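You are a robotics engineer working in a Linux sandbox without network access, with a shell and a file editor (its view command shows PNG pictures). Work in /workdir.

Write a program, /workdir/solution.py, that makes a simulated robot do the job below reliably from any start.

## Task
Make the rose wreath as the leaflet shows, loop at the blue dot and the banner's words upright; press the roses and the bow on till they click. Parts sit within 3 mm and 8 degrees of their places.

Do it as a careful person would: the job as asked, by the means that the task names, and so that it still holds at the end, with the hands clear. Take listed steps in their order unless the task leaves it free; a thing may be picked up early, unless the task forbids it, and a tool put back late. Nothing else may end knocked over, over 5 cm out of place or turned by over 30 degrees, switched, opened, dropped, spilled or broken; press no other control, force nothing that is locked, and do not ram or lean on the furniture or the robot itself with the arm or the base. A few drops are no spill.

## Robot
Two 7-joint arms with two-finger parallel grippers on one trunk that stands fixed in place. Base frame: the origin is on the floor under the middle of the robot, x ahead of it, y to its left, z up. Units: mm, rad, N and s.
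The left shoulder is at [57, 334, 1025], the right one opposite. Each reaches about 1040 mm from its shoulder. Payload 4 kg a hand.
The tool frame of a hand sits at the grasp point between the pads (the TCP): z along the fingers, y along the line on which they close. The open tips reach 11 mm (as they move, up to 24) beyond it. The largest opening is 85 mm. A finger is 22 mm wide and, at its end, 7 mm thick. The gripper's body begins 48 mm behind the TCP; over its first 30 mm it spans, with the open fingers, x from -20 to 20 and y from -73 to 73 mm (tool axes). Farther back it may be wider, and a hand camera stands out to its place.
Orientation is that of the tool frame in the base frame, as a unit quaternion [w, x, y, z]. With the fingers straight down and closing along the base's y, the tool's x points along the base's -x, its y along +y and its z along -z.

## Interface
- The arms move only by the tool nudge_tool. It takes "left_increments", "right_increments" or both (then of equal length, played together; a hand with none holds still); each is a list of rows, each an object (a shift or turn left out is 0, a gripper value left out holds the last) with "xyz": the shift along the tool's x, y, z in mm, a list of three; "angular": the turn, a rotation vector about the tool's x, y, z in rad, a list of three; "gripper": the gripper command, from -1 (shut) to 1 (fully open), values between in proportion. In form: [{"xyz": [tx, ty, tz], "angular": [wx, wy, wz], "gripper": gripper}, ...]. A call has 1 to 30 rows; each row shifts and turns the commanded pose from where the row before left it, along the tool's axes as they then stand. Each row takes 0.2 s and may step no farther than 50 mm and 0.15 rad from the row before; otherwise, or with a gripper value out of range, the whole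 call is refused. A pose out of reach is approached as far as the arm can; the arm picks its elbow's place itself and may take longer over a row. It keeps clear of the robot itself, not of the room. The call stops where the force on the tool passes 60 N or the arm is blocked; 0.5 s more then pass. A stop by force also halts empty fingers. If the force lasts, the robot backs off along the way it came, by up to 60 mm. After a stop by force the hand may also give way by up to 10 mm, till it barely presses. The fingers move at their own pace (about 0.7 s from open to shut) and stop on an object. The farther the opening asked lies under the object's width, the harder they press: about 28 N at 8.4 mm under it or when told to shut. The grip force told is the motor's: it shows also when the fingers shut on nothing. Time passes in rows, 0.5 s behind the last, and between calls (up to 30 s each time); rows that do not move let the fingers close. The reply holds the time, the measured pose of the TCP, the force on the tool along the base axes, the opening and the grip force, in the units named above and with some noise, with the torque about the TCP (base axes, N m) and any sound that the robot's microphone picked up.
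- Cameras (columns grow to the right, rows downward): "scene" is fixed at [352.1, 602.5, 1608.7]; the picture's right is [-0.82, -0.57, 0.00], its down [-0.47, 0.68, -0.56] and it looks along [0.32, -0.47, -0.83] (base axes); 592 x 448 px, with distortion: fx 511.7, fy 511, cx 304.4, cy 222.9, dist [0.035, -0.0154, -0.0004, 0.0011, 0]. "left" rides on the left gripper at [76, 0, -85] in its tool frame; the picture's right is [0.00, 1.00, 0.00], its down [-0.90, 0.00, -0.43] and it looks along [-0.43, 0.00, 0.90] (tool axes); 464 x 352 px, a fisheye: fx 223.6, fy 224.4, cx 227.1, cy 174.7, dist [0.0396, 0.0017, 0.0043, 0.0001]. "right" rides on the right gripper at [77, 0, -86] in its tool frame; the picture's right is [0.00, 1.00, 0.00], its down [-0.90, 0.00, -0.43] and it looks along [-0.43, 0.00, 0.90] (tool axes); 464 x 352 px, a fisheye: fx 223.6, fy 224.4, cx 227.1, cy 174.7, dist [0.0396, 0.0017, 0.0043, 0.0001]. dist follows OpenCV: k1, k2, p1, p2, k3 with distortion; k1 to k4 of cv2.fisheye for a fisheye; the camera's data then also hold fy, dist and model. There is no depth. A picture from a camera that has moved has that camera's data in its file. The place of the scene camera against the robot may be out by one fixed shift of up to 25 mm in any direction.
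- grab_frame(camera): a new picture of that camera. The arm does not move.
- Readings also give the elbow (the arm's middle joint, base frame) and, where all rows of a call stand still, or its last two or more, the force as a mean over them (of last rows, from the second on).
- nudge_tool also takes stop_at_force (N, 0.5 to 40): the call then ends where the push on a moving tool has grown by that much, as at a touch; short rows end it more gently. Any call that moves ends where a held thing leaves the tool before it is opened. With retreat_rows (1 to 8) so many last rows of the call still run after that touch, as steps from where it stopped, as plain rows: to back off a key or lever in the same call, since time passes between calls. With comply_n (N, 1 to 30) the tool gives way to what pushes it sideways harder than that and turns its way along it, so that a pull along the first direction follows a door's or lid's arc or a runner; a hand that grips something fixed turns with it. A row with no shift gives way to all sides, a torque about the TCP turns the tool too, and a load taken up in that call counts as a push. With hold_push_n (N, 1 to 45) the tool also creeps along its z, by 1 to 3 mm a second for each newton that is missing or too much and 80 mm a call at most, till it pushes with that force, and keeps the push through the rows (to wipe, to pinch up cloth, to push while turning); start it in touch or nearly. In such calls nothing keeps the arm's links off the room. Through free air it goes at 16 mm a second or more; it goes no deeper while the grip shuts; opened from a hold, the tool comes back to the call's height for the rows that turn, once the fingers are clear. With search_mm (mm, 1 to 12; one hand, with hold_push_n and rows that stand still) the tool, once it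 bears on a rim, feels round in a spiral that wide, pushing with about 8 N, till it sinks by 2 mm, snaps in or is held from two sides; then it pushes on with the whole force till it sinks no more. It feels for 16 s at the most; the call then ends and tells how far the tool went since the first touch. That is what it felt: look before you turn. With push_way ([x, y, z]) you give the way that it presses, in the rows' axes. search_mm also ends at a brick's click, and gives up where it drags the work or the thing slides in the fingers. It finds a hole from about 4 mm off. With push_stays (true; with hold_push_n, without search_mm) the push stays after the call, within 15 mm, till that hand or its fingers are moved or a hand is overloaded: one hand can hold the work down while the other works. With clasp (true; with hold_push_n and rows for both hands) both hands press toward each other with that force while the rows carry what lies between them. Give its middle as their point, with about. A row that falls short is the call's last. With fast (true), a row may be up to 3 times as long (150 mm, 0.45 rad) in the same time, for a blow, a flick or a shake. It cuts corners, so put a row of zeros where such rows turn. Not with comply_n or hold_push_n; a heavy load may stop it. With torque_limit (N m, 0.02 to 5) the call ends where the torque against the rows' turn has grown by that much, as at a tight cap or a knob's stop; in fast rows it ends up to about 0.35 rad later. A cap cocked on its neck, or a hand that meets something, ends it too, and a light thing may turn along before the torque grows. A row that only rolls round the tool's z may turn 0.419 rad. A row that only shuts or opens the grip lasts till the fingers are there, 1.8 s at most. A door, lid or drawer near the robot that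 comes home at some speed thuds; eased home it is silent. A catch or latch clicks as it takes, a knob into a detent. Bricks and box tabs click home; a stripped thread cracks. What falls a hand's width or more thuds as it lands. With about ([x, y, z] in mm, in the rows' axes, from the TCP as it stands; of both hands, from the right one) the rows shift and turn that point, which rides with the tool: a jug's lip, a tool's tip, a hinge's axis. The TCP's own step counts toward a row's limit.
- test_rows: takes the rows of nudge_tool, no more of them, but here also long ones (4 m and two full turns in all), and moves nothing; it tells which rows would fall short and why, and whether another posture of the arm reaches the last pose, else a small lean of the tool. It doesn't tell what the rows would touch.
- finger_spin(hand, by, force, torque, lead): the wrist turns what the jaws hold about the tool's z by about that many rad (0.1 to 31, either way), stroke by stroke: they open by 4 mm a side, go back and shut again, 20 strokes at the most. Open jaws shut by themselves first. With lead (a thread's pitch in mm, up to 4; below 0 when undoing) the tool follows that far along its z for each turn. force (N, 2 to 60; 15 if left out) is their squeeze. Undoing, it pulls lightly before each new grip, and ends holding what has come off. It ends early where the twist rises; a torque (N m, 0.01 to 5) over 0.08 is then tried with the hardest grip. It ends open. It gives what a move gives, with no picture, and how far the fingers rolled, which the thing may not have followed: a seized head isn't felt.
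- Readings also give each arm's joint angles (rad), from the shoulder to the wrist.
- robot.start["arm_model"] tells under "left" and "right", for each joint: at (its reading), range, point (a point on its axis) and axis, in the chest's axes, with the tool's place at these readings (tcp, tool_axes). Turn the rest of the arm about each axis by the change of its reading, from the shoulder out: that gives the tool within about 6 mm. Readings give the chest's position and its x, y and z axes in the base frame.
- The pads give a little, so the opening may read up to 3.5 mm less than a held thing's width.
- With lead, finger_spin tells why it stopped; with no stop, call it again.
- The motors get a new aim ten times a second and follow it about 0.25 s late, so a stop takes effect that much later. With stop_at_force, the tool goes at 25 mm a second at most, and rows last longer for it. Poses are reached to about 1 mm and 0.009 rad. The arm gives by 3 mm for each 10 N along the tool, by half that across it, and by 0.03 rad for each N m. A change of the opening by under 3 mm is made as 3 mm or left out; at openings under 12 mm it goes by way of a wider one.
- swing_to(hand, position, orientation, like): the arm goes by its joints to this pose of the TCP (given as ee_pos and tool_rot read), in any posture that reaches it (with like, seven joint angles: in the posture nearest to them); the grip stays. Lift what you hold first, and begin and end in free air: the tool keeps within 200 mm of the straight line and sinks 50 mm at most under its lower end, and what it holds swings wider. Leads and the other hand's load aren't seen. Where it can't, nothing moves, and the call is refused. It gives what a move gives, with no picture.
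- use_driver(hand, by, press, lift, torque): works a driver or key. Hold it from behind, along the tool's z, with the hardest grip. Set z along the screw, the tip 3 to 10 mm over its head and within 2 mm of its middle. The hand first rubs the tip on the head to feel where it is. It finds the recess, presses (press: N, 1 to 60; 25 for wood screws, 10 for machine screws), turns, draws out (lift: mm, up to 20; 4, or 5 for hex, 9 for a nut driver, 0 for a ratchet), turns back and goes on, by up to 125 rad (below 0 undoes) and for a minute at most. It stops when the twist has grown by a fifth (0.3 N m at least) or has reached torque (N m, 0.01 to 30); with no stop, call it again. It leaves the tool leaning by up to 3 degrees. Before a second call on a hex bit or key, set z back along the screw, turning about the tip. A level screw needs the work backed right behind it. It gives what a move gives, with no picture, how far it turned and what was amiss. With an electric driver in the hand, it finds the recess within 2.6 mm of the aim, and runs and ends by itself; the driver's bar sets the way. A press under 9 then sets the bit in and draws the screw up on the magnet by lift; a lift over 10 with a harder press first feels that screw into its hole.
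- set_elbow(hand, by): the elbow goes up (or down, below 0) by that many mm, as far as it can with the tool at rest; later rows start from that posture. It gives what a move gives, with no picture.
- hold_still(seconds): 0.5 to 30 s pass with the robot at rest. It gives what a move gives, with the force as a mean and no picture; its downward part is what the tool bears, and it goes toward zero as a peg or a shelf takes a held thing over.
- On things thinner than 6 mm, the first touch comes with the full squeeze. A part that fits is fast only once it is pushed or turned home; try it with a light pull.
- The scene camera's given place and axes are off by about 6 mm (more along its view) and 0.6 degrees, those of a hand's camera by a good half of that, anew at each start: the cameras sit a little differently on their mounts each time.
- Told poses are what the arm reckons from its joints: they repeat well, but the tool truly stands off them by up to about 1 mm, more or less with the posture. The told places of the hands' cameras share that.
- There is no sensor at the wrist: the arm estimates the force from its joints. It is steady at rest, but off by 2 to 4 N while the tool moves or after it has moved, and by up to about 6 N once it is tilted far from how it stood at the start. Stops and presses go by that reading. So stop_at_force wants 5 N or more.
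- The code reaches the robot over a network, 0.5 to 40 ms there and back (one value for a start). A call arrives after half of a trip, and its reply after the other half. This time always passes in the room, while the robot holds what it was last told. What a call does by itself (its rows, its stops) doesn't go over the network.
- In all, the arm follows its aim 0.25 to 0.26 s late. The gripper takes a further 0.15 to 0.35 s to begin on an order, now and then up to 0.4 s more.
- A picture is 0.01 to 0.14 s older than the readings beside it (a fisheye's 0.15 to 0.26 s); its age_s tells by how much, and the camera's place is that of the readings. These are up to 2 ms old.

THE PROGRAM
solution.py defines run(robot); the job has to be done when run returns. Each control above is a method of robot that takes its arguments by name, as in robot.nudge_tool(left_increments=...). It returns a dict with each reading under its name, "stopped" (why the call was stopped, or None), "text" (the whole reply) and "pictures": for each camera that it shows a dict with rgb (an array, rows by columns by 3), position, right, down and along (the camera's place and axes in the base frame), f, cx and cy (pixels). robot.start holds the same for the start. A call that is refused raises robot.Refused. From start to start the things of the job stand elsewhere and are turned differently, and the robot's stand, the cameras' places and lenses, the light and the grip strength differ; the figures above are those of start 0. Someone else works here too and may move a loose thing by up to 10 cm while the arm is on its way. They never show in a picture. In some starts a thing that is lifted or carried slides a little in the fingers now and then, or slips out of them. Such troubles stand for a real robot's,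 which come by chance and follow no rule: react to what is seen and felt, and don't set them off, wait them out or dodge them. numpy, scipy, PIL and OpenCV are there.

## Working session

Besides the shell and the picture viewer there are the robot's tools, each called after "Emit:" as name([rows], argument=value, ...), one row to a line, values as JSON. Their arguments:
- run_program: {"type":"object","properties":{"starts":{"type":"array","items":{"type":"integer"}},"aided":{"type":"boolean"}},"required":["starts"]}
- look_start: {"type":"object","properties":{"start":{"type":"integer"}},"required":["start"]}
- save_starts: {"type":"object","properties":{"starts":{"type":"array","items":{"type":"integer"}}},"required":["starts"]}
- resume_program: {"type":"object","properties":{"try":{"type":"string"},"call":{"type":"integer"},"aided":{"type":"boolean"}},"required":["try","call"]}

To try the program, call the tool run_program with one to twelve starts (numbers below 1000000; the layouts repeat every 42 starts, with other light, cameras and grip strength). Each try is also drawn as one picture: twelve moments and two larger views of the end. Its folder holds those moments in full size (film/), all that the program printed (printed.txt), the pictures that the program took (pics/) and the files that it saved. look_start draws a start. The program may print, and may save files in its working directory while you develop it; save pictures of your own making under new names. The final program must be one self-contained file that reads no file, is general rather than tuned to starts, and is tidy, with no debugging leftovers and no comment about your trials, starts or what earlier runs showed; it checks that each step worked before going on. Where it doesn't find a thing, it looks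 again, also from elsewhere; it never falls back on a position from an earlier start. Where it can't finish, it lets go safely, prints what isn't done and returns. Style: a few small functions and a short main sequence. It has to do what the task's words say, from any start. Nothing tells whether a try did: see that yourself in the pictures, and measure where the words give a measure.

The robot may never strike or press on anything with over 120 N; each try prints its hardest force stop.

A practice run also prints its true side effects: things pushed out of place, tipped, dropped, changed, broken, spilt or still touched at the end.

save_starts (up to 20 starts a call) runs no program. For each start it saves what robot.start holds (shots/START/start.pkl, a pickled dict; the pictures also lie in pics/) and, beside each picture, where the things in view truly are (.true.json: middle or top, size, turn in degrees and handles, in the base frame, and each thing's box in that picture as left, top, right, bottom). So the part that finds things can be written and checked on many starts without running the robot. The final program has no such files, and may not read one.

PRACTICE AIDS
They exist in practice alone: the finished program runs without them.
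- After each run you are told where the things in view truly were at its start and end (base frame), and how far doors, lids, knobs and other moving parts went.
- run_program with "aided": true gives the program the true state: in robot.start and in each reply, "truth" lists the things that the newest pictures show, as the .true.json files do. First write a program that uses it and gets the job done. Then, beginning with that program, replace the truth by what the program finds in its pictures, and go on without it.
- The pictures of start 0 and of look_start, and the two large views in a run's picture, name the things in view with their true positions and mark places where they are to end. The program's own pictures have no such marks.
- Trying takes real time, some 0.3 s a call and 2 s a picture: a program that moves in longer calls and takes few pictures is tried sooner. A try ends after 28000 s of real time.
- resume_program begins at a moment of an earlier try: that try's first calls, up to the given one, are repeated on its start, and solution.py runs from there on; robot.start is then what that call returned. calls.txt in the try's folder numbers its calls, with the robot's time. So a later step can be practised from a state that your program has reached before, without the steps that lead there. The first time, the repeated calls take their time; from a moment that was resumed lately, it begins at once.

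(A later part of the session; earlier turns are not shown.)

```bash
cd /workdir && sed -n 1,330p p/7_job.py
```

```text
# ---------------------------------------------------------------- the job

class Bench:
    """The two arms and what is known of the hoop."""

    def __init__(self, robot):
        self.skyline = Skyline()
        self.arms = self.left, self.right = Arm(robot, 'left', self.skyline), Arm(robot, 'right', self.skyline)
        self.hoop, self.active, self.home, self.overview, self.drawn_to = None, None, None, [], 0
        self.done = []
        self.dice = np.random.default_rng(0)

    def use(self, arm):
        if self.active not in (None, arm):
            self.active.park()
        self.active = arm
        return arm

    def centre(self):
        return np.r_[self.hoop[:2], HOOP_TOP]

    def tip(self, peg):
        return carry(hoop_pose(self.hoop), PEG_CIRCLE * unit(40. * peg) + PEG_TOP * UP)

    def without_done(self, view):
        view.ignore('blue', self.tip(0) + lathe((DOT, HOOP_TOP - PEG_TOP)))
        for kind, peg in self.done:
            view.disregard(kind, place_of(self.hoop, kind, peg))
        return view

    def blooms(self):
        """The tops of the roses that are on the wreath."""
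        return [carry(place_of(self.hoop, kind, peg), kind.top * UP) for kind, peg in self.done if kind.top]

    def obstacles(self, near):
        """Points on the known things round a place."""
        points = [self.centre() + radius * unit(np.arange(0, 360, 5.)) for radius in np.linspace(HOOP_IN, HOOP_OUT, 5)]
        points += [self.tip(peg) + lathe((3, 0), (3, -9))[::3] for peg in range(9) if apart(self.tip(peg), near) > 5]
        points += [carry(place_of(self.hoop, kind, peg), kind.points) for kind, peg in self.done]
        points += [carry(lead, kind.points) for arm in self.arms for kind, leads in arm.leads.items() for lead in leads
                   if lead[2, 3] > TABLE and apart(lead[:3, 3], near) > 35]
        points = np.concatenate(points)
        return points[apart(points, near) < 90]


def find_hoop(bench):
    """Finds the hoop from high up with both cameras."""
    for x, y in ((520, 300), (560, 220), (480, 260)):
        for arm in bench.arms:
            arm.swing(tool_pose([x, y * arm.sign, 1000], 15 * arm.sign))
        bench.overview = [arm.look() for arm in bench.arms]
        bench.hoop, score = spot_hoop(bench.overview)
        if score > .18:
            bench.home = bench.centre()
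            for arm, view in zip(bench.arms, bench.overview):
                arm.gains = white_balance([view], bench.hoop)
                bench.skyline.carve(view.correct(arm.error, arm.gains))
                arm.park()
            return
    raise Trouble('the hoop is not to be seen')


def calibrate(bench, arm):
    """Learns the camera's mount and colour cast from pictures of the bare hoop."""
    bench.use(arm)
    stations = (40, 250, 0), (40, 175, .3), (130, 175, -.3), (130, 240, .3), (220, 240, -.3), (220, 175, .3), (265, 175, -.2)
    for least in (150, 120, 50):
        toward = heading_of(bench.centre() - SHOULDER[arm.side])
        views = [arm.look_at(bench.centre(), distance, toward + arm.sign * roll, aside) for roll, distance, aside in stations]
        views = list(filter(None, views))
        x, agreeing = fit_hoop(views, spot_hoop(views[:1])[0], (12, 6, 3, 1.5), calibrate=True)
        if agreeing > least * len(stations):
            bench.hoop, arm.error, arm.gains = x[:3], x[3:], white_balance(views, x)
            return
        relocate_hoop(bench, arm)
    raise Trouble(f'the {arm.side} camera does not show the hoop well')


def relocate_hoop(bench, arm):
    """Looks for the hoop afresh, from well above."""
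    for distance, back in ((290, 0), (260, 50), (320, 100), (230, -50)):
        view = arm.look_at(bench.centre() - [back, 0, 0], distance)
        if view:
            hoop, agreeing = max((fit_hoop([view], guess, (9, 4, 2, 1.5)) for guess in (bench.hoop, spot_hoop([view])[0])), key=lambda found: found[1])
            if agreeing > 60:
                bench.hoop = hoop
                return view
    raise Trouble('the hoop is not to be seen')


def track_hoop(bench, view):
    """Takes the hoop's place from its edges; tells whether it was found."""
    hoop, agreeing = fit_hoop([view], bench.hoop, (4, 2, 1.5))
    if agreeing >= 25:
        bench.hoop = hoop
    return agreeing >= 25


def free_peg(bench, view, kind, peg):
    """The tip of a peg, if it shows free to take that part."""
    base = 0 if kind.top or peg in (2, 7) else 7.5 if peg else DOT
    return spot_peg(view, bench.tip(peg), kind.seat - 1.5 * bool(kind.top), base)


def track_peg(bench, view, kind, peg):
    """Turns and shifts the hoop's pose so that it agrees with a peg as seen; tells whether that peg shows free."""
    tip = free_peg(bench, view, kind, peg)
    if tip is not None:
        bench.hoop[2] += .6 * wrapped(heading_of(tip - bench.centre()) - bench.hoop[2] - 40 * peg)
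        bench.hoop[:2] += (tip - bench.tip(peg))[:2]
    return tip is not None


def room_to_pull(bench, views):
    """How far the hoop should come toward the robot for both hands to reach all of its pegs, and can over bare table."""
    wanted = bench.hoop[0] - min(620, 60 + np.sqrt(680 ** 2 - (abs(bench.hoop[1]) + 330) ** 2))
    rim = np.r_[bench.hoop[:2], TABLE] + (HOOP_OUT - 2) * unit(np.arange(130, 231, 5.))
    for pull in np.arange(25, wanted, 5):
        if np.max([view.sample(view.mask('table') * view.open, rim - [pull + 5, 0, 0]) for view in views], 0).mean() < .8:
            return pull
    return wanted


def draw_hoop_near(bench):
    """Takes a hoop that lies too far off by its band and slides it toward the robot."""
    for _ in range(3):
        if bench.hoop[0] < bench.drawn_to + 25 or room_to_pull(bench, bench.overview) < 10:
            break
        arm = bench.use(bench.left if bench.hoop[1] > -30 else bench.right)
        pull = room_to_pull(bench, bench.overview + [relocate_hoop(bench, arm)])
        note('pull', pull)
        between_pegs = 180 + wrapped(bench.hoop[2] + 20 - 180, 40)
        at = np.r_[bench.hoop[:2], TABLE + 3.5 + tip_reach(45)] + PEG_CIRCLE * unit(between_pegs)
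        tool = tool_pose(at, between_pegs - 180 + 90 * arm.sign)
        arm.grip(70)
        arm.travel(raised(tool, 60))
        if pull > 0 and arm.feel(tool, 8):
            arm.grip(38)
            if arm.holding() and abs(arm.read('opening') - 43) < 3:
                arm.feel(frame([-pull, 0, 0]) @ tool, 15)
                bench.hoop[0] += arm.pose[0, 3] - at[0]
                bench.drawn_to = bench.hoop[0]
            arm.grip(70)
        arm.go(raised(arm.pose, 60), step=10)
        relocate_hoop(bench, arm)


def outline_of_board(views, about):
    """The corners of the board on which the parts are laid out."""
    grid = level_grid(about - 230, about + 230, BOARD, 2.)
    labels, _ = ndimage.label(opened(overlay(views, 'board', grid), disc(7)) > .5)
    board = labels == 1 + np.bincount(labels[apart(grid, about) < 130], minlength=2)[1:].argmax()
    return cv2.boxPoints(cv2.minAreaRect(np.float32(grid[board][:, :2])))


def search(bench, arm, kind):
    """Yields places where a loose part may lie: from the last survey first, then from new ones."""
    side = bench.home + [10, 300 * arm.sign, 0]
    for spots in ([], [(-80, -70), (80, -70), (80, 90), (-80, 90)], [(0, -300), (-130, -180), (-130, 0), (0, 170), (130, 0), (100, -200)]):
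        if spots:
            arm.grip(85)
            views = [arm.look_at(side + [x, y * arm.sign, 0], 250) for x, y in spots]
            arm.survey = [bench.without_done(view) for view in views if view]
            arm.leads = {}
            arm.board = outline_of_board(arm.survey, side)
        if not arm.survey:
            continue
        if not arm.leads:
            for other in (ROSES + [BOW] if arm is bench.right else [BANNER, LOOP, LEAF]):
                arm.leads[other] = [pose for pose in sightings(other, arm.survey, side - [0, 100 * arm.sign, 0], 420) if is_loose(bench, other, pose)]
        while arm.leads[kind]:
            yield arm.leads[kind].pop(0)


def is_loose(bench, kind, pose):
    """Whether a pose is one for a part still to be put on: not among tall things, and not where a finished step is."""
    at = carry(pose, kind.contact)
    taken = [place_of(bench.hoop, done, peg)[:3, 3] for done, peg in bench.done if done.colours == kind.colours]
    return at[0] > 340 and bench.skyline.at(at) < 815 and all(apart(at, place) > 22 for place in taken)


@cache
def grips_of(kind):
    """The ways to hold a part, as poses of the tool in its frame; how badly each grips; and how badly it suits the peg."""
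    leans = np.arange(-4, 4.1) * kind.give[1] if kind.give[1] else [0]
    back = frame((kind.depth - tip_reach(kind.squeeze[-1] + 2)) * UP)
    options = [(tool_pose(kind.contact, heading, tilt, lean) @ back, (lean / (kind.give[1] or 1)) ** 2, (tilt / kind.give[0]) ** 2)
               for heading in {*kind.headings, 180} for tilt in range(-180, 180, 5) for lean in leans]
    options += [(frame(at) @ turn('x', 90) @ tool_pose([0, 0, 0], heading, tilt, lean) @ back, 4 + (lean / 8) ** 2, np.inf)
                for at in kind.flats for heading in (0, 180) for tilt in range(-180, 180, 10) for lean in range(-20, 21, 10)]
    return tuple(map(np.array, zip(*options)))


def releases(held):
    """Orientations in which the tool can come down to the table, and the cost of each in setting held parts upright."""
    tools = np.array([tool_pose([0, 0, 0], 0, tilt, lean) for tilt in range(-70, 31, 4) for lean in range(-28, 29, 4)])
    left_over = np.degrees(np.arccos(np.clip(held[..., :3, 2] @ tools[:, 2, :3].T, -1, 1)))
    return tools, left_over / 3 + (180 - slant_of(tools)) ** 2 / 500


def lowest_tip(tools, opening):
    return carry(tools, hand_points(opening)[:4])[..., 2].min(-1)


def turned_goals(kind, goal):
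    return np.array([goal @ turn('z', heading) for heading in kind.headings])


def choose_grip(bench, arm, kind, part, goals, noise):
    """The pose to take a part with so that it can be brought to one of the goals, or else stood up; and the cost of that."""
    grips, loose, unsuited = grips_of(kind)
    tools = part @ grips
    contact = carry(part, kind.contact)
    level = HOOP_TOP + 3 if apart(contact, bench.centre()) < 135 else BOARD
    floor = max(TABLE + .8, min(contact[2] - 2.5, level + 1.2))
    lift = np.maximum(0, floor - np.minimum(lowest_tip(tools, kind.squeeze[-1]), lowest_tip(tools, kind.gap)))
    tools[:, :3, 3] -= tools[:, :3, 2] * lift[:, None]
    near = [carry(lead, other.top * UP) for other, leads in arm.leads.items() for lead in leads
            if other.top and 30 < apart(lead[:3, 3], contact) < 140]
    costs = loose + (2 * lift / kind.depth) ** 2 + arm.strain(tools, kind.gap, near + bench.blooms(), contact)
    costs += abs(arm.roll(tools) - arm.roll(arm.pose)) / 150 + 1e3 * (slant_of(tools) < 105)
    costs += releases(np.linalg.inv(grips))[1].min(1) / 2 if goals is None else unsuited
    best = np.argsort(costs)[:300]
    costs = costs[best] + 3 * clash(tools[best], kind.gap, bench.obstacles(contact))
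    if goals is not None:
        costs += arm.strain(goals[:, None] @ np.linalg.inv(part) @ tools[best], kind.gap, bench.blooms(), goals[0, :3, 3]).min(0)
    pick = (costs + noise * bench.dice.random(len(costs))).argmin()
    return tools[best[pick]], costs[pick]


def free_spot(bench, arm):
    """The emptiest place of the board."""
    side = bench.home + [0, 300 * arm.sign, 0]
    grid = level_grid(side - 200, side + 200, BOARD, 2.)
    bare = overlay(arm.survey, 'board', grid) > .6
    room = 2 * ndimage.distance_transform_edt(bare)
    score = np.minimum(room, 45) - np.maximum(0, apart(grid, SHOULDER[arm.side]) - 560) / 10
    return grid[np.unravel_index(score.argmax(), score.shape)]


def floor_under(arm, at):
    inside = cv2.pointPolygonTest(arm.board, tuple(map(float, at[:2])), True)
    return BOARD if inside + np.clip(2 * (at[2] - 753), -5, 5) > -6.5 else TABLE


def rested(arm, kind, pose):
    """A nearly level pose made level, and put on the table or the board if it is about there."""
    if slant_of(pose) > (15 if kind in ROSES else 6):
        return pose
    at = carry(pose, kind.contact) - kind.contact
    floor = floor_under(arm, at)
    return frame([*at[:2], floor if at[2] < floor + (9 if kind in ROSES else 3.5) else at[2]]) @ turn('z', heading_of(pose[:3, 0]))


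def recognise(bench, arm, kind, lead, wary):
    """Looks for a part near a lead, from more sides if it may not stand upright. Gives the views, its pose and the misfit."""
    views = [bench.without_done(view) for view in [arm.look_at(carry(lead, kind.contact), 185)] if view]
    near = [pose for pose in sightings(kind, views, lead[:3, 3], 130, 2.) if is_loose(bench, kind, pose)] if views else []
    if not near:
        return views, lead, np.inf
    part, misfit = fit(kind, views, min(near, key=lambda pose: apart(pose[:3, 3], lead[:3, 3])), (8, 8, 6, 6, 6, 20), (4, 3, 3, 2, 2))
    note('first', part, misfit)
    if misfit < .75 and (wary or misfit > .11 or slant_of(part) > 8) and kind is not BANNER:
        heading = arm.heading(arm.pose)
        more = [arm.look_at(carry(part, kind.middle), 150, heading, aside, ahead) for aside, ahead in ((.55, -.3), (-.55, -.3), (0, .2))]
        views += [bench.without_done(view) for view in more if view]
        part, misfit = identify(kind, views, part)
    if kind is BANNER and part[1, 0] > 0:
        part = part @ turn('z', 180)
    return views, part, misfit


def examine(bench, arm, kind, lead, peg, attempt):
    """Looks at a part, at last from over its grip. Gives its pose, the tool's pose and whether it can go straight on."""
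    arm.grip(kind.gap)
    views, part, misfit = recognise(bench, arm, kind, lead, attempt > 0)
    hover, noise = None, attempt
    for _ in range(4):
        if misfit > min(.3 + .03 * attempt, .45):
            note('poor', part, misfit)
            return None
        goals = turned_goals(kind, place_of(bench.hoop, kind, peg))
        tool, cost = choose_grip(bench, arm, kind, rested(arm, kind, part), goals, noise)
        direct = cost < 12 + 4 * attempt and slant_of(part) < (15 if kind in ROSES else 40)
        if not direct:
            tool, cost = choose_grip(bench, arm, kind, rested(arm, kind, part), None, noise)
        note('plan', kind.name, part, misfit, direct, cost, arm.angles(tool))
        if cost > 60:
            return None
        if hover is not None and np.linalg.norm((tool @ frame(-32 * UP) - hover)[:3, 3]) < 12 and angle_between(tool, hover) < 20:
            return part, tool, direct
        hover = tool @ frame(-32 * UP)
        arm.travel(hover, max(hover[2, 3] + 20, 850))
        views.append(bench.without_done(arm.look()))
        part, misfit = fit(kind, views, part, (5, 5, 8, 6, 6, 10))
        level = rested(arm, kind, part)
        if level is not part:
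            part, misfit = fit(kind, views, level, (5, 5, .1 if level[2, 3] in (TABLE, BOARD) else 3, .2, .2, 10), (1.5, .7, .7))
        noise = 0
    return None


def take(arm, kind, part, tool):
    """Grips a part and lifts it."""
    arm.settle(tool @ frame(-25 * UP))
    if not arm.feel(tool, 8) and np.linalg.norm((arm.pose - tool)[:3, 3]) > 3:
        raise Trouble(f'the fingers met something beside the {kind.name}')
    for opening in kind.squeeze:
        arm.grip(opening)
        if arm.read('grasp_force') > 6.5:
            break
    arm.held, arm.taken_from = np.linalg.inv(arm.measured()) @ part, part
    arm.held[1, 3] -= carry(arm.held, kind.contact)[1] * (abs(arm.held[1, 2]) < .7)
    arm.at_grip = arm.look() if kind in ROSES else None
    note('gripped', arm.read('opening'), arm.read('grasp_force'))
    arm.go(raised(arm.pose, 28), step=6)
    if not arm.holding() and abs(arm.held[1, 2]) < .7:
        raise Trouble(f'the {kind.name} is not in the fingers')


def tool_for(bench, arm, kind, goals):
    """The easiest pose of the tool that brings the held part to one of the goals."""
    tools = goals @ np.linalg.inv(arm.held)
    costs = arm.strain(tools, kind.gap, bench.blooms(), goals[0, :3, 3]) + abs(arm.roll(tools) - arm.roll(arm.pose)) / 150
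    return tools[costs.argmin()]


def look_in_hand(bench, arm, kind):
    """Takes a picture and checks in it how the part sits in the fingers."""
    view = bench.without_done(arm.look())
```

```bash
cd /workdir && sed -n '331,$p' p/7_job.py; cat p/9_main.py
```

```text
    if not arm.holding():
        raise Trouble(f'the {kind.name} has left the fingers')
    if kind in ROSES:
        moved, likeness = drift(arm.at_grip, view, view.pixels(carry(view.tool @ arm.held, 30 * UP)))
        note('drift', moved, likeness)
        if moved > 3.5 or likeness < .2:
            raise Trouble(f'the {kind.name} has slid in the fingers')
    else:
        seen, misfit = fit(kind, [view], view.tool @ arm.held, (2, 1.2, 1, 1.5, 3, 2))
        note('in hand', np.linalg.inv(view.tool @ arm.held) @ seen, misfit)
        if misfit > .45:
            raise Trouble(f'the {kind.name} has slid in the fingers')
        arm.held = np.linalg.inv(view.tool) @ seen
    view.disregard(kind, view.tool @ arm.held)
    return view


def vantage(bench, arm, kind, tool, peg):
    """A pose beside the tool's from which the camera looks down on the peg, past the held part."""
    def slopes(points):
        return points[..., :2] / points[..., 2:]

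    poses = np.array([frame(shift) @ tool for shift in level_grid((-90, -90), (91, 91), 0, 10).reshape(-1, 3)])
    ray = bench.tip(peg) - carry(poses, CAMERA_AT[None])[:, 0]
    seen, hidden = slopes(ray @ tool[:3, :3]), slopes(np.r_[carry(arm.held, kind.points), hand_points(kind.gap)[:8]] - CAMERA_AT)
    blocked = (apart(seen[:, None], hidden).min(1) < .16) | (seen[:, 0] < -.5) | (seen[:, 0] > .15)
    costs = arm.strain(poses, kind.gap) + (8 * apart(ray, 0) / ray[:, 2]) ** 2 + 100 * blocked
    return poses[(costs + apart(poses[:, :3, 3], tool[:3, 3]) / 20).argmin()]


def line_up(bench, arm, kind, peg):
    """Brings the part over its peg; gives the tool's pose with the part just on the peg's tip."""
    def over_tip():
        return tool_for(bench, arm, kind, turned_goals(kind, raised(place_of(bench.hoop, kind, peg), PEG_TOP - kind.seat)))

    for count in range(4):
        tool = over_tip()
        high = raised(tool, 38 if kind.top else 18)
        arm.travel(high if kind is BANNER else vantage(bench, arm, kind, high, peg), high[2, 3])
        view = look_in_hand(bench, arm, kind)
        found = track_hoop(bench, view) or count
        if found and kind is not BANNER:
            found = track_peg(bench, view, kind, peg) or (count and not kind.top)
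        if not found:
            relocate_hoop(bench, arm)
        elif apart(over_tip()[:3, 3], tool[:3, 3]) < 8:
            tool = over_tip()
            arm.travel(raised(tool, 8), high[2, 3])
            return tool
    raise Trouble(f'the {kind.name} could not be lined up with its peg')


def thread(arm, kind, tool):
    """Lowers the part onto its peg, trying round about where it lands on the tip."""
    hops = [np.zeros(3)] + [r * unit(a) for r, step in ((1.5, 60), (2.9, 30)) for a in range(0, 360, step)]
    for count, hop in enumerate(hops):
        arm.settle(frame(hop + 3 * UP) @ tool)
        over = arm.pose
        arm.play(arm.rows(raised(over, -6.5), 1.2) + [{}, {}])
        lag = arm.read('ee_pos')[2] - arm.pose[2, 3]
        note('probe', count, hop @ tool[:3, :3], lag, arm.read('force'), arm.read('grasp_force'))
        if not arm.holding():
            raise Trouble(f'the {kind.name} has left the fingers')
        if lag < 1.3:
            down = raised(over, kind.seat - PEG_TOP - 3 + (1.5 if kind.top else .3))
            floor = TABLE + 1.5 if kind is BANNER else kind.seat + .7
            down = raised(down, max(0, floor - lowest_tip(down, kind.squeeze[-1])))
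            arm.feel(down, 7, 2.5)
            note('seated', arm.read('ee_pos')[2] - down[2, 3], arm.read('force'))
            if arm.read('ee_pos')[2] - down[2, 3] < (3 if kind.top else 6):
                return
        arm.play(arm.rows(over, 4))
    raise Trouble(f'the {kind.name} does not go onto its peg')


def straighten(bench, arm, kind, peg):
    """Makes sure that the held part is round its peg, and turns it to where it has to point."""
    look_in_hand(bench, arm, kind)
    goal, part = place_of(bench.hoop, kind, peg), arm.measured() @ arm.held
    note('on peg', np.linalg.inv(goal) @ part)
    if apart(part[:3, 3], goal[:3, 3]) > 5 or slant_of(part) > 18:
        raise Trouble(f'the {kind.name} is not on its peg')
    twist = wrapped(heading_of(goal[:3, 0]) - heading_of(part[:3, 0]), kind.period)
    if kind in (LOOP, LEAF, BOW) and abs(twist) > 2:
        arm.play(arm.rows(frame(part[:3, 3]) @ turn('z', twist) @ frame(-part[:3, 3]) @ arm.pose))


def let_go(arm, kind, back=12):
    arm.grip(kind.gap)
    arm.go(arm.pose @ frame(-back * UP), raised(arm.pose @ frame(-back * UP), 25), step=8)


def set_down(bench, arm, kind):
    """Puts the held part on a free place of the board, as nearly upright as the hand can turn it; the long banner where it was."""
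    if kind is BANNER:
        tool = arm.taken_from @ np.linalg.inv(arm.held)
    else:
        tools, costs = releases(arm.held)
        tool = tools[costs.argmin()]
        tool = frame(-carry(tool @ arm.held, kind.middle)) @ tool
        hand = carry(tool, hand_points(kind.gap))[:, 2]
        lowest = min(carry(tool @ arm.held, kind.points)[:, 2].min(), hand[:8].min() - 1, hand[8:].min() - 20)
        spot = free_spot(bench, arm) - lowest * UP
        tools = np.array([frame(spot) @ turn('z', heading) @ tool for heading in range(0, 360, 15)])
        tool = tools[(arm.strain(tools, kind.gap, bench.blooms()) + abs(arm.roll(tools) - arm.roll(arm.pose)) / 150).argmin()]
    part = tool @ arm.held
    note('set down', part, arm.angles(tool))
    arm.travel(raised(tool, 12), tool[2, 3] + 62)
    arm.feel(raised(tool, -1.5), 8, 1.5)
    arm.leads[kind].insert(0, frame([*part[:2, 3], BOARD]))
    let_go(arm, kind, 12 if slant_of(part) < 20 else 60)


def back_off(bench, arm, kind):
    """Goes up, and puts down what is still in the fingers."""
    arm.play(arm.rows(raised(arm.pose, 25), 8))
    if arm.holding():
        set_down(bench, arm, kind)


def press(bench, arm, kind, peg):
    """Presses the part down with the shut finger tips till it clicks, or is felt to be home."""
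    arm.grip(0)
    top = carry(place_of(bench.hoop, kind, peg), kind.top * UP)
    heading = arm.heading(arm.pose)
    tools = np.array([tool_pose(top, heading + by, tilt) @ frame([-min(tilt, 8), 0, -tip_reach(0)])
                      for by in range(-180, 180, 15) for tilt in range(0, 31, 5)])
    tool = tools[(arm.strain(tools, 0, own=top) + abs(arm.roll(tools) - arm.roll(arm.pose)) / 60).argmin()]
    arm.travel(raised(tool, 12), tool[2, 3] + 12)
    for depth in range(7, 38, 3):
        if arm.clicked or arm.read('force')[2] > 32:
            break
        arm.play(arm.rows(raised(tool, -depth), 2.5) + [{}])
        note('press', depth, arm.read('ee_pos')[2] - tool[2, 3], arm.read('force'), arm.clicked)
    home = arm.clicked or (arm.read('force')[2] > 28 and -4 < arm.read('ee_pos')[2] - tool[2, 3] < 0)
    arm.play(arm.rows(raised(tool, 15), 6))
    if not home:
        raise Trouble(f'the {kind.name} did not click')


def sits_right(bench, view, kind, peg):
    """Checks in a picture that the part sits on its peg as the leaflet shows."""
    goal = place_of(bench.hoop, kind, peg)
    seen, misfit = fit(kind, [view], raised(goal, 1.5 * bool(kind.top)), (4, 4, .1, 1, 1, 10))
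    off = np.linalg.inv(goal) @ seen
    note('check', off, misfit)
    if kind.top and free_peg(bench, view, kind, peg) is not None:
        return False
    if kind in ROSES:
        return misfit < .6 and apart(off[:3, 3], 0) < 7
    return misfit < .45 and apart(off[:3, 3], 0) < 5 and abs(heading_of(off[:3, 0])) < 6


def is_on(bench, arm, kind, peg):
    """Looks afresh whether the part has got onto its peg."""
    arm.grip(85)
    relocate_hoop(bench, arm)
    view = arm.look_at(bench.tip(peg), 165)
    if view is None:
        return False
    bench.without_done(view)
    track_hoop(bench, view)
    return sits_right(bench, view, kind, peg)


def fetch(bench, arm, kind, peg, attempt):
    """Finds a part and takes it up so that it can go on its peg; one that lies awkwardly is stood on the board first."""
    for count in range(4):
        found = next(filter(None, (examine(bench, arm, kind, lead, peg, attempt + count) for lead in search(bench, arm, kind))), None)
        if found is None:
            raise Trouble(f'no loose {kind.name} is to be seen')
        part, tool, direct = found
        arm.leads[kind].insert(0, part)
        take(arm, kind, part, tool)
        arm.leads[kind].pop(0)
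        if direct:
            return
        set_down(bench, arm, kind)
    raise Trouble(f'the {kind.name} could not be taken the right way round')


def place(bench, arm, kind, peg):
    """Puts the held part on its peg and lets it go."""
    thread(arm, kind, line_up(bench, arm, kind, peg))
    if not arm.clicked:
        straighten(bench, arm, kind, peg)
    let_go(arm, kind)
    if not sits_right(bench, bench.without_done(arm.look()), kind, peg) and not arm.clicked:
        raise Trouble(f'the {kind.name} does not sit right')


def put_on(bench, kind, peg):
    """Does one step of the leaflet, trying again where something goes wrong."""
    arm = bench.right if kind.top else bench.left
    arm.clicked = False
    for attempt in range(8):
        try:
            if attempt:
                back_off(bench, arm, kind)
            draw_hoop_near(bench)
            bench.use(arm)
            if not (attempt and is_on(bench, arm, kind, peg)):
                fetch(bench, arm, kind, peg, attempt)
                place(bench, arm, kind, peg)
            if kind.top:
                press(bench, arm, kind, peg)
            bench.done.append((kind, peg))
            return
        except Trouble as trouble:
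            print(f'Peg {peg}: {trouble}.')
            if not arm.holding():
                arm.leads.get(kind, []).insert(0, frame([*arm.pose[:2, 3], TABLE]))
    with suppress(Trouble):
        back_off(bench, arm, kind)
    raise Trouble(f'the {kind.name} for peg {peg} could not be put on')


def run(robot):
    bench = Bench(robot)
    try:
        find_hoop(bench)
        draw_hoop_near(bench)
        for arm in (bench.right, bench.left):
            calibrate(bench, arm)
        for kind, peg in STEPS:
            put_on(bench, kind, peg)
    except Trouble as trouble:
        print('Stopped:', trouble)
    for arm in bench.arms:
        arm.park()
```

```bash
cd /workdir && sh build.sh && python -c "import solution" && cat st.py ed.py build.sh
```

```text
1319 solution.py
import re,glob,sys
for f in sorted(glob.glob(f'/workdir/runs/{sys.argv[1]}*/log.txt'),key=lambda f:(f[14:17],int(re.search(r'start(\d+)',f)[1]))):
    o=[]; t=open(f).read()
    for blk in t.split('===== ')[1:]:
        p=re.findall(r'probe (\d+) \[(.*?)\]',blk); s=re.findall(r'seated (\S+)',blk); n=blk.count('gripped')
        o.append(blk[0]+(p[-1][0] if p else '-')+('(%s)'%s[-1] if s and abs(float(s[-1]))>1.5 else '')+'*'*(n-1)+'!'*blk.count('!!'))
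    print(f[14:-8],*o,re.findall(r'end t (\d+)',t))
def sub(f,*pairs):
    s=open(f).read()
    for a,b in zip(pairs[::2],pairs[1::2]):
        assert s.count(a)==1,(f,a,s.count(a)); s=s.replace(a,b)
    open(f,'w').write(s)
def between(f,a,b,new):
    s=open(f).read(); i=s.index(a); j=s.index(b,i) if b else len(s); open(f,'w').write(s[:i]+new+s[j:])
B,V,K,F,H,A,J,M=['/workdir/p/'+n+'.py' for n in '1_base 2_view 3_kinds 4_fit 5_hoop 6_arm 7_job 9_main'.split()]
cd /workdir; cat p/*.py hooks.py > solution.py; python -c "import solution" && rm -f log.txt; wc -l solution.py
```

Emit:
run_program(starts=[84,90,113,89])

```text
start 84: the program ran to its end; ended at 1146 s after 808 calls; force stops 0; side effects: none; picture: runs/026_start84/film.png
truly, at the start (base frame, mm): wreath hoop middle [693.0, 67.0, 765.0], turned -90.0 degrees; greeting banner middle [790.0, 344.0, 769.0], turned -93.0 degrees; hanging loop middle [691.0, 260.0, 769.0], turned 177.0 degrees; leaf pair middle [585.0, 447.0, 768.0], turned -93.0 degrees; leaf pair middle [580.0, 355.0, 768.0], turned -93.0 degrees; leaf pair middle [575.0, 263.0, 768.0], turned -93.0 degrees; leaf pair middle [643.0, 444.0, 768.0], turned -93.0 degrees; leaf pair middle [638.0, 352.0, 768.0], turned -93.0 degrees; leaf pair middle [633.0, 260.0, 768.0], turned -93.0 degrees; leaf pair middle [701.0, 441.0, 768.0], turned -93.0 degrees; leaf pair middle [696.0, 349.0, 768.0], turned -93.0 degrees; wreath rose middle [674.0, -269.0, 774.0], turned 123.0 degrees; wreath rose middle [574.0, -117.0, 774.0], turned 135.0 degrees; wreath rose middle [833.0, -239.0, 774.0], turned 122.0 degrees; wreath rose middle [586.0, -329.0, 774.0], turned -95.0 degrees; wreath rose middle [662.0, -356.0, 774.0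], turned -17.0 degrees
truly, at the end (base frame, mm): wreath hoop middle [608.0, 73.0, 765.0], turned -89.0 degrees; greeting banner middle [624.0, 74.0, 761.0], turned -89.0 degrees; hanging loop middle [719.0, 73.0, 765.0], turned -90.0 degrees; leaf pair middle [623.0, 165.0, 767.0], turned -79.0 degrees; leaf pair middle [679.0, 14.0, 767.0], turned -19.0 degrees; leaf pair middle [520.0, 104.0, 767.0], turned 1.0 degrees; leaf pair middle [625.0, -18.0, 767.0], turned -58.0 degrees; leaf pair middle [521.0, 40.0, 767.0], turned -139.0 degrees; leaf pair middle [678.0, 134.0, 767.0], turned -120.0 degrees; leaf pair middle [562.0, -8.0, 767.0], turned 81.0 degrees; leaf pair middle [560.0, 153.0, 767.0], turned -40.0 degrees; wreath rose middle [678.0, 133.0, 789.0], turned 25.0 degrees; wreath rose middle [623.0, 165.0, 789.0], turned -9.0 degrees; wreath rose middle [680.0, 14.0, 789.0], turned 141.0 degrees; wreath rose middle [520.0, 103.0, 789.0], turned -52.0 degrees; wreath rose middle [521.0, 40.0, 789.0], turned 27.0 degrees
Peg 8: the yellow rose does not sit right.

start 90: the program ran to its end; ended at 2191 s after 1311 calls; force stops 0; side effects: wreath leaves on the floor; picture: runs/026_start90/film.png
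truly, at the start (base frame, mm): wreath hoop middle [696.0, 66.0, 765.0], turned -88.0 degrees; greeting banner middle [790.0, 350.0, 769.0], turned -93.0 degrees; hanging loop middle [692.0, 266.0, 769.0], turned 177.0 degrees; leaf pair middle [585.0, 452.0, 768.0], turned -93.0 degrees; leaf pair middle [580.0, 360.0, 768.0], turned -93.0 degrees; leaf pair middle [576.0, 268.0, 768.0], turned -93.0 degrees; leaf pair middle [643.0, 449.0, 768.0], turned -93.0 degrees; leaf pair middle [638.0, 357.0, 768.0], turned -93.0 degrees; leaf pair middle [634.0, 265.0, 768.0], turned -93.0 degrees; leaf pair middle [701.0, 446.0, 768.0], turned -93.0 degrees; leaf pair middle [696.0, 355.0, 768.0], turned -93.0 degrees; wreath rose middle [730.0, -236.0, 774.0], turned -94.0 degrees; wreath rose middle [553.0, -158.0, 774.0], turned -7.0 degrees; wreath rose middle [829.0, -256.0, 774.0], turned 110.0 degrees; wreath rose middle [604.0, -380.0, 774.0], turned -13.0 degrees; wreath rose middle [696.0, -402.0, 765.0], turned -124.0 degrees
truly, at the end (base frame, mm): wreath hoop middle [589.0, 85.0, 765.0], turned -81.0 degrees; greeting banner middle [605.0, 87.0, 761.0], turned -81.0 degrees; hanging loop middle [701.0, 101.0, 765.0], turned -84.0 degrees; leaf pair middle [402.0, 220.0, 4.0], turned -110.0 degrees; leaf pair middle [498.0, 104.0, 767.0], turned 8.0 degrees; leaf pair middle [651.0, 155.0, 767.0], turned -116.0 degrees; leaf pair middle [619.0, -3.0, 767.0], turned -51.0 degrees; leaf pair middle [532.0, 158.0, 767.0], turned -38.0 degrees; leaf pair middle [555.0, -1.0, 767.0], turned -91.0 degrees; leaf pair middle [592.0, 178.0, 767.0], turned -83.0 degrees; leaf pair middle [508.0, 41.0, 767.0], turned -131.0 degrees; wreath rose middle [730.0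, -236.0, 774.0], turned -94.0 degrees; wreath rose middle [553.0, -158.0, 774.0], turned -7.0 degrees; wreath rose middle [829.0, -256.0, 774.0], turned 110.0 degrees; wreath rose middle [604.0, -380.0, 774.0], turned -13.0 degrees; wreath rose middle [696.0, -402.0, 765.0], turned -124.0 degrees
Peg 4: the leaf pair does not sit right.
Peg 8: no loose leaf pair is to be seen.
Peg 8: no loose leaf pair is to be seen.
Peg 8: no loose leaf pair is to be seen.
Peg 8: no loose leaf pair is to be seen.
Peg 8: no loose leaf pair is to be seen.
Peg 8: no loose leaf pair is to be seen.
Peg 8: no loose leaf pair is to be seen.
Peg 8: no loose leaf pair is to be seen.
Stopped: the leaf pair for peg 8 could not be put on

start 113: the program ran to its end; ended at 1382 s after 929 calls; force stops 1, the hardest at 60 N; side effects: none; picture: runs/026_start113/film.png
truly, at the start (base frame, mm): wreath hoop middle [636.0, -77.0, 765.0], turned -94.0 degrees; greeting banner middle [732.0, 209.0, 769.0], turned -88.0 degrees; hanging loop middle [641.0, 117.0, 769.0], turned -178.0 degrees; leaf pair middle [520.0, 295.0, 768.0], turned -88.0 degrees; leaf pair middle [522.0, 203.0, 768.0], turned -88.0 degrees; leaf pair middle [525.0, 111.0, 768.0], turned -88.0 degrees; leaf pair middle [578.0, 297.0, 768.0], turned -88.0 degrees; leaf pair middle [580.0, 205.0, 768.0], turned -88.0 degrees; leaf pair middle [583.0, 113.0, 768.0], turned -88.0 degrees; leaf pair middle [636.0, 298.0, 768.0], turned -88.0 degrees; leaf pair middle [638.0, 206.0, 768.0], turned -88.0 degrees; wreath rose middle [627.0, -364.0, 774.0], turned 125.0 degrees; wreath rose middle [487.0, -298.0, 768.0], turned 47.0 degrees; wreath rose middle [725.0, -416.0, 774.0], turned 103.0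 degrees; wreath rose middle [578.0, -459.0, 774.0], turned 11.0 degrees; wreath rose middle [675.0, -491.0, 774.0], turned -79.0 degrees
truly, at the end (base frame, mm): wreath hoop middle [604.0, -77.0, 765.0], turned -96.0 degrees; greeting banner middle [621.0, -78.0, 761.0], turned -96.0 degrees; hanging loop middle [715.0, -89.0, 765.0], turned -97.0 degrees; leaf pair middle [669.0, -143.0, 767.0], turned -26.0 degrees; leaf pair middle [550.0, -152.0, 767.0], turned -106.0 degrees; leaf pair middle [515.0, -100.0, 767.0], turned -145.0 degrees; leaf pair middle [611.0, -169.0, 767.0], turned -65.0 degrees; leaf pair middle [681.0, -25.0, 767.0], turned 56.0 degrees; leaf pair middle [629.0, 13.0, 767.0], turned -85.0 degrees; leaf pair middle [521.0, -36.0, 767.0], turned 176.0 degrees; leaf pair middle [566.0, 9.0, 767.0], turned -45.0 degrees; wreath rose middle [681.0, -25.0, 789.0], turned 154.0 degrees; wreath rose middle [514.0, -100.0, 789.0], turned 78.0 degrees; wreath rose middle [566.0, 8.0, 789.0], turned 169.0 degrees; wreath rose middle [521.0, -36.0, 789.0], turned -18.0 degrees; wreath rose middle [630.0, 13.0, 789.0], turned -31.0 degrees
Peg 0: the right arm did not get to [ 779. -565.  835.].
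Peg 0: the right arm was stopped: stopped in row 4 (right hand): the force on the tool passed its limit at 60 N (the readings are from after the stop); the commanded pose is now the measured one.

start 89: the program ran to its end; ended at 871 s after 592 calls; force stops 0; side effects: none; picture: runs/026_start89/film.png
truly, at the start (base frame, mm): wreath hoop middle [537.0, -86.0, 765.0], turned -86.0 degrees; greeting banner middle [635.0, 205.0, 769.0], turned -90.0 degrees; hanging loop middle [541.0, 116.0, 769.0], turned 180.0 degrees; leaf pair middle [425.0, 297.0, 768.0], turned -90.0 degrees; leaf pair middle [425.0, 205.0, 768.0], turned -90.0 degrees; leaf pair middle [425.0, 113.0, 768.0], turned -90.0 degrees; leaf pair middle [483.0, 297.0, 768.0], turned -90.0 degrees; leaf pair middle [483.0, 205.0, 768.0], turned -90.0 degrees; leaf pair middle [483.0, 113.0, 768.0], turned -90.0 degrees; leaf pair middle [541.0, 297.0, 768.0], turned -90.0 degrees; leaf pair middle [541.0, 205.0, 768.0], turned -90.0 degrees; wreath rose middle [563.0, -384.0, 774.0], turned 45.0 degrees; wreath rose middle [428.0, -257.0, 774.0], turned -128.0 degrees; wreath rose middle [663.0, -386.0, 774.0], turned 59.0 degrees; wreath rose middle [472.0, -489.0, 774.0], turned -177.0 degrees; wreath rose middle [545.0, -485.0, 774.0], turned -90.0 degrees
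truly, at the end (base frame, mm): wreath hoop middle [537.0, -81.0, 765.0], turned -86.0 degrees; greeting banner middle [554.0, -80.0, 761.0], turned -86.0 degrees; hanging loop middle [649.0, -73.0, 765.0], turned -86.0 degrees; leaf pair middle [605.0, -16.0, 767.0], turned -116.0 degrees; leaf pair middle [448.0, -55.0, 767.0], turned -176.0 degrees; leaf pair middle [547.0, 12.0, 767.0], turned -75.0 degrees; leaf pair middle [597.0, 159.0, 760.0], turned -118.0 degrees; leaf pair middle [560.0, -171.0, 767.0], turned -56.0 degrees; leaf pair middle [496.0, -164.0, 767.0], turned -96.0 degrees; leaf pair middle [486.0, -4.0, 767.0], turned -36.0 degrees; leaf pair middle [452.0, -118.0, 767.0], turned -136.0 degrees; wreath rose middle [563.0, -384.0, 774.0], turned 45.0 degrees; wreath rose middle [428.0, -257.0, 774.0], turned -128.0 degrees; wreath rose middle [663.0, -386.0, 774.0], turned 59.0 degrees; wreath rose middle [472.0, -489.0, 774.0], turned -177.0 degrees; wreath rose middle [545.0, -485.0, 774.0], turned -90.0 degrees
Peg 8: the fingers met something beside the leaf pair.
Peg 8: the fingers met something beside the leaf pair.
Peg 8: the fingers met something beside the leaf pair.
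Peg 8: the fingers met something beside the leaf pair.
Peg 8: the fingers met something beside the leaf pair.
Peg 8: the fingers met something beside the leaf pair.
Peg 8: the fingers met something beside the leaf pair.
Peg 8: the fingers met something beside the leaf pair.
Stopped: the leaf pair for peg 8 could not be put on
```

```bash
cd /workdir && python st.py 026; grep -v "view\|hoop \[" runs/026_start90/log.txt | sed -n '/===== leaf pair 7/,$p' | head -80
```

```text
026_start84 b0 l0 l0* l0* l0* l1** l0* l0* l0* l0* w0 w0 p0 p0 y0 y0! r0 r0 b14 ['1146']
026_start89 b4 l0 l0* l0* l0* l0* l4* l0* l0* l-!!!!!!!!! ['870']
026_start90 b0 l0 l0* l5(1.60)* l0* l0***! l0* l0* l0* l-!!!!!!!!! ['2191']
026_start113 b4 l0** l0* l0* l0* l3* l4* l0* l0* l0* w0 w0 p2 p0 y0 y0 r0 r0 b0*!! ['1381']
c440 ===== leaf pair 7 t 638.40
c443 first <642.7 450.4 762.5|94.5 0.3 -0.4> 0.06
c443 plan leaf pair <642.7 450.4 762.5|94.5 0.3 -0.4> 0.06 False 9.71 [94.5 -54.8 -4.4]
c445 plan leaf pair <642.8 450.1 763.7|94.5 -0.0 -0.0> 0.07 False 10.92 [96.1 -54.5 -7.8]
c450 gripped 22.30 45.10
c451 set down <609.1 405.1 763.7|90.9 -0.9 -0.8> [92.0 -53.9 -4.7]
c458 first <608.1 405.3 757.8|92.7 1.2 0.1> 0.06
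c464 tries (0.066, 0) (0.066, 1) (0.067, 0) (0.067, 1) (0.086, 179) (0.087, 178) (0.088, 178)
c464 plan leaf pair <608.2 406.1 754.8|92.7 0.5 -1.2> 0.07 True 0.08 [92.7 0.0 0.0]
c466 plan leaf pair <608.1 405.9 755.9|92.8 0.0 0.0> 0.07 True 0.01 [92.8 0.0 0.0]
c469 gripped 16.00 45.10
c472 in hand <-0.5 0.1 -0.3|-0.3 -0.3 -0.0> 0.05
c472 peg [-1.8 -0.8 0.0] 0.19 [0.3 -1.1 15.4]
c477 probe 0 [0.0 0.0 0.0] 0.05 [-0.3 -0.7 0.9] 44.80
c478 seated -0.35 [0.4 -0.2 1.3]
c479 in hand <-0.4 0.0 0.0|-0.3 0.6 -0.0> 0.10
c479 on peg <0.3 -0.1 0.3|179.7 0.6 -0.2>
c482 check <-0.1 0.2 -0.0|-0.1 -0.0 0.0> 0.09
c482 ===== leaf pair 8 t 699.90
c485 poor <698.0 402.0 764.0|84.0 0.0 0.0> inf
c488 poor <635.0 312.0 764.0|84.0 0.0 0.0> inf
c491 poor <578.0 315.0 764.0|84.0 0.0 0.0> inf
c494 poor <641.0 405.0 764.0|84.0 0.0 0.0> inf
c497 poor <581.0 408.0 764.0|84.0 0.0 0.0> inf
c500 first <842.5 620.1 767.1|76.2 12.6 -5.0> 0.42
c502 tries (0.505, 31) (0.509, 35) (0.513, 34) (0.515, 32) (0.515, 33) (0.518, 150) (0.521, 146) (0.526, 31)
c502 poor <857.3 630.5 749.9|-102.0 -10.0 29.5> 0.51
c505 first <795.2 638.0 766.0|93.7 12.0 -2.3> 0.46
c511 tries (0.513, 32) (0.518, 31) (0.521, 30) (0.53, 147) (0.533, 144) (0.534, 33) (0.535, 32) (0.542, 146)
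c511 poor <808.9 650.2 746.1|-84.0 -14.2 29.2> 0.51
c512 poor <899.0 612.0 764.0|108.0 0.0 0.0> inf
c515 first <826.9 543.9 757.9|37.5 13.0 -0.9> 0.59
c521 tries (0.672, 76) (0.674, 76) (0.691, 75) (0.693, 76) (0.755, 160) (0.763, 22) (0.797, 23) (0.819, 162)
c521 poor <839.4 555.3 753.9|-78.7 -37.3 72.6> 0.67
c522 poor <1076.0 579.0 764.0|96.0 0.0 0.0> inf
c523 poor <1103.0 552.0 764.0|168.0 0.0 0.0> inf
c526 first <826.2 545.6 752.8|16.4 8.3 -1.5> 0.65
c532 tries (0.665, 68) (0.733, 68) (0.764, 59) (0.772, 162) (0.782, 71) (0.794, 81) (0.803, 57) (0.841, 23)
c532 poor <839.7 553.7 753.0|-76.6 -36.6 62.6> 0.67
c544 first <843.1 620.1 767.5|75.6 12.5 -5.9> 0.41
c546 tries (0.505, 28) (0.51, 29) (0.513, 29) (0.513, 32) (0.525, 38) (0.53, 146) (0.535, 141) (0.536, 36)
c546 poor <854.2 628.6 753.7|76.5 11.4 -25.9> 0.51
c549 first <795.9 637.2 764.3|92.3 15.3 -2.7> 0.42
c555 tries (0.545, 29) (0.55, 144) (0.555, 29) (0.555, 146) (0.561, 29) (0.566, 32) (0.566, 39) (0.571, 29)
c555 poor <808.5 649.9 746.3|-84.3 -14.6 26.3> 0.55
c556 poor <899.0 609.0 764.0|96.0 0.0 0.0> inf
c559 first <837.4 533.7 759.3|88.3 10.7 2.9> 0.67
c565 tries (0.727, 31) (0.902, 158) (0.926, 108) (1.006, 58) (1.028, 58) (1.033, 141) (1.034, 122) (1.058, 123)
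c565 poor <844.2 553.4 748.9|16.9 22.6 22.7> 0.73
c566 poor <1106.0 543.0 764.0|0.0 0.0 0.0> inf
c582 first <843.6 620.5 768.6|76.9 11.0 -6.2> 0.42
c584 tries (0.511, 151) (0.515, 32) (0.516, 25) (0.52, 32) (0.521, 32) (0.524, 34) (0.53, 34) (0.541, 143)
c584 poor <858.2 630.1 748.7|-100.9 -9.4 31.6> 0.51
c587 first <793.8 637.6 767.8|94.6 14.1 -0.6> 0.42
c593 tries (0.501, 34) (0.513, 44) (0.518, 29) (0.521, 31) (0.523, 142) (0.524, 138) (0.531, 140) (0.533, 32)
c593 poor <808.5 648.9 748.2|-84.4 -15.0 31.6> 0.50
c594 poor <896.0 591.0 764.0|84.0 0.0 0.0> inf
c597 first <827.7 544.6 756.0|20.6 15.0 -2.2> 0.62
c603 tries (0.677, 73) (0.729, 76) (0.752, 71) (0.762, 160) (0.769, 56) (0.798, 23) (0.842, 29) (0.843, 23)
c603 poor <838.9 554.7 753.3|105.2 37.4 -68.7> 0.68
c604 poor <1100.0 615.0 764.0|12.0 0.0 0.0> inf
c607 first <826.1 540.2 762.2|40.4 16.0 0.5> 0.58
c613 tries (0.681, 77) (0.688, 58) (0.69, 75) (0.697, 66) (0.699, 121) (0.705, 76) (0.707, 115) (0.709, 76)
c613 poor <838.6 553.6 758.1|-76.8 -33.0 75.6> 0.68
c614 poor <1103.0 546.0 764.0|0.0 0.0 0.0> inf
c615 poor <1076.0 570.0 764.0|96.0 0.0 0.0> inf
c615 !! Peg 8: no loose leaf pair is to be seen.
c621 check <-1.1 -0.4 -0.0|0.4 -0.1 0.0> 0.94
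c624 first <799.2 631.8 761.5|101.2 7.7 -1.1> 0.40
c631 tries (0.528, 26) (0.529, 21) (0.531, 9) (0.535, 23) (0.54, 24) (0.542, 129) (0.554, 122) (0.562, 27)
c631 poor <805.9 646.8 749.3|93.4 14.5 -22.0> 0.53
c643 first <843.7 621.1 768.0|76.0 11.6 -6.2> 0.43
c645 tries (0.502, 32) (0.504, 148) (0.509, 30) (0.512, 31) (0.514, 33) (0.517, 32) (0.522, 143) (0.523, 144)
c645 poor <856.5 629.9 751.4|-101.6 -9.9 30.9> 0.50
c648 first <795.0 638.0 766.0|93.9 12.3 -3.6> 0.44
c654 tries (0.507, 32) (0.519, 148) (0.525, 31) (0.531, 32) (0.539, 32) (0.54, 31) (0.541, 147) (0.542, 34)
c654 poor <808.2 649.6 747.0|-84.0 -14.6 28.9> 0.51
c655 poor <899.0 609.0 764.0|96.0 0.0 0.0> inf
c656 poor <1103.0 543.0 764.0|0.0 0.0 0.0> inf
c659 first <836.7 531.9 762.1|89.0 11.4 4.6> 0.66
```

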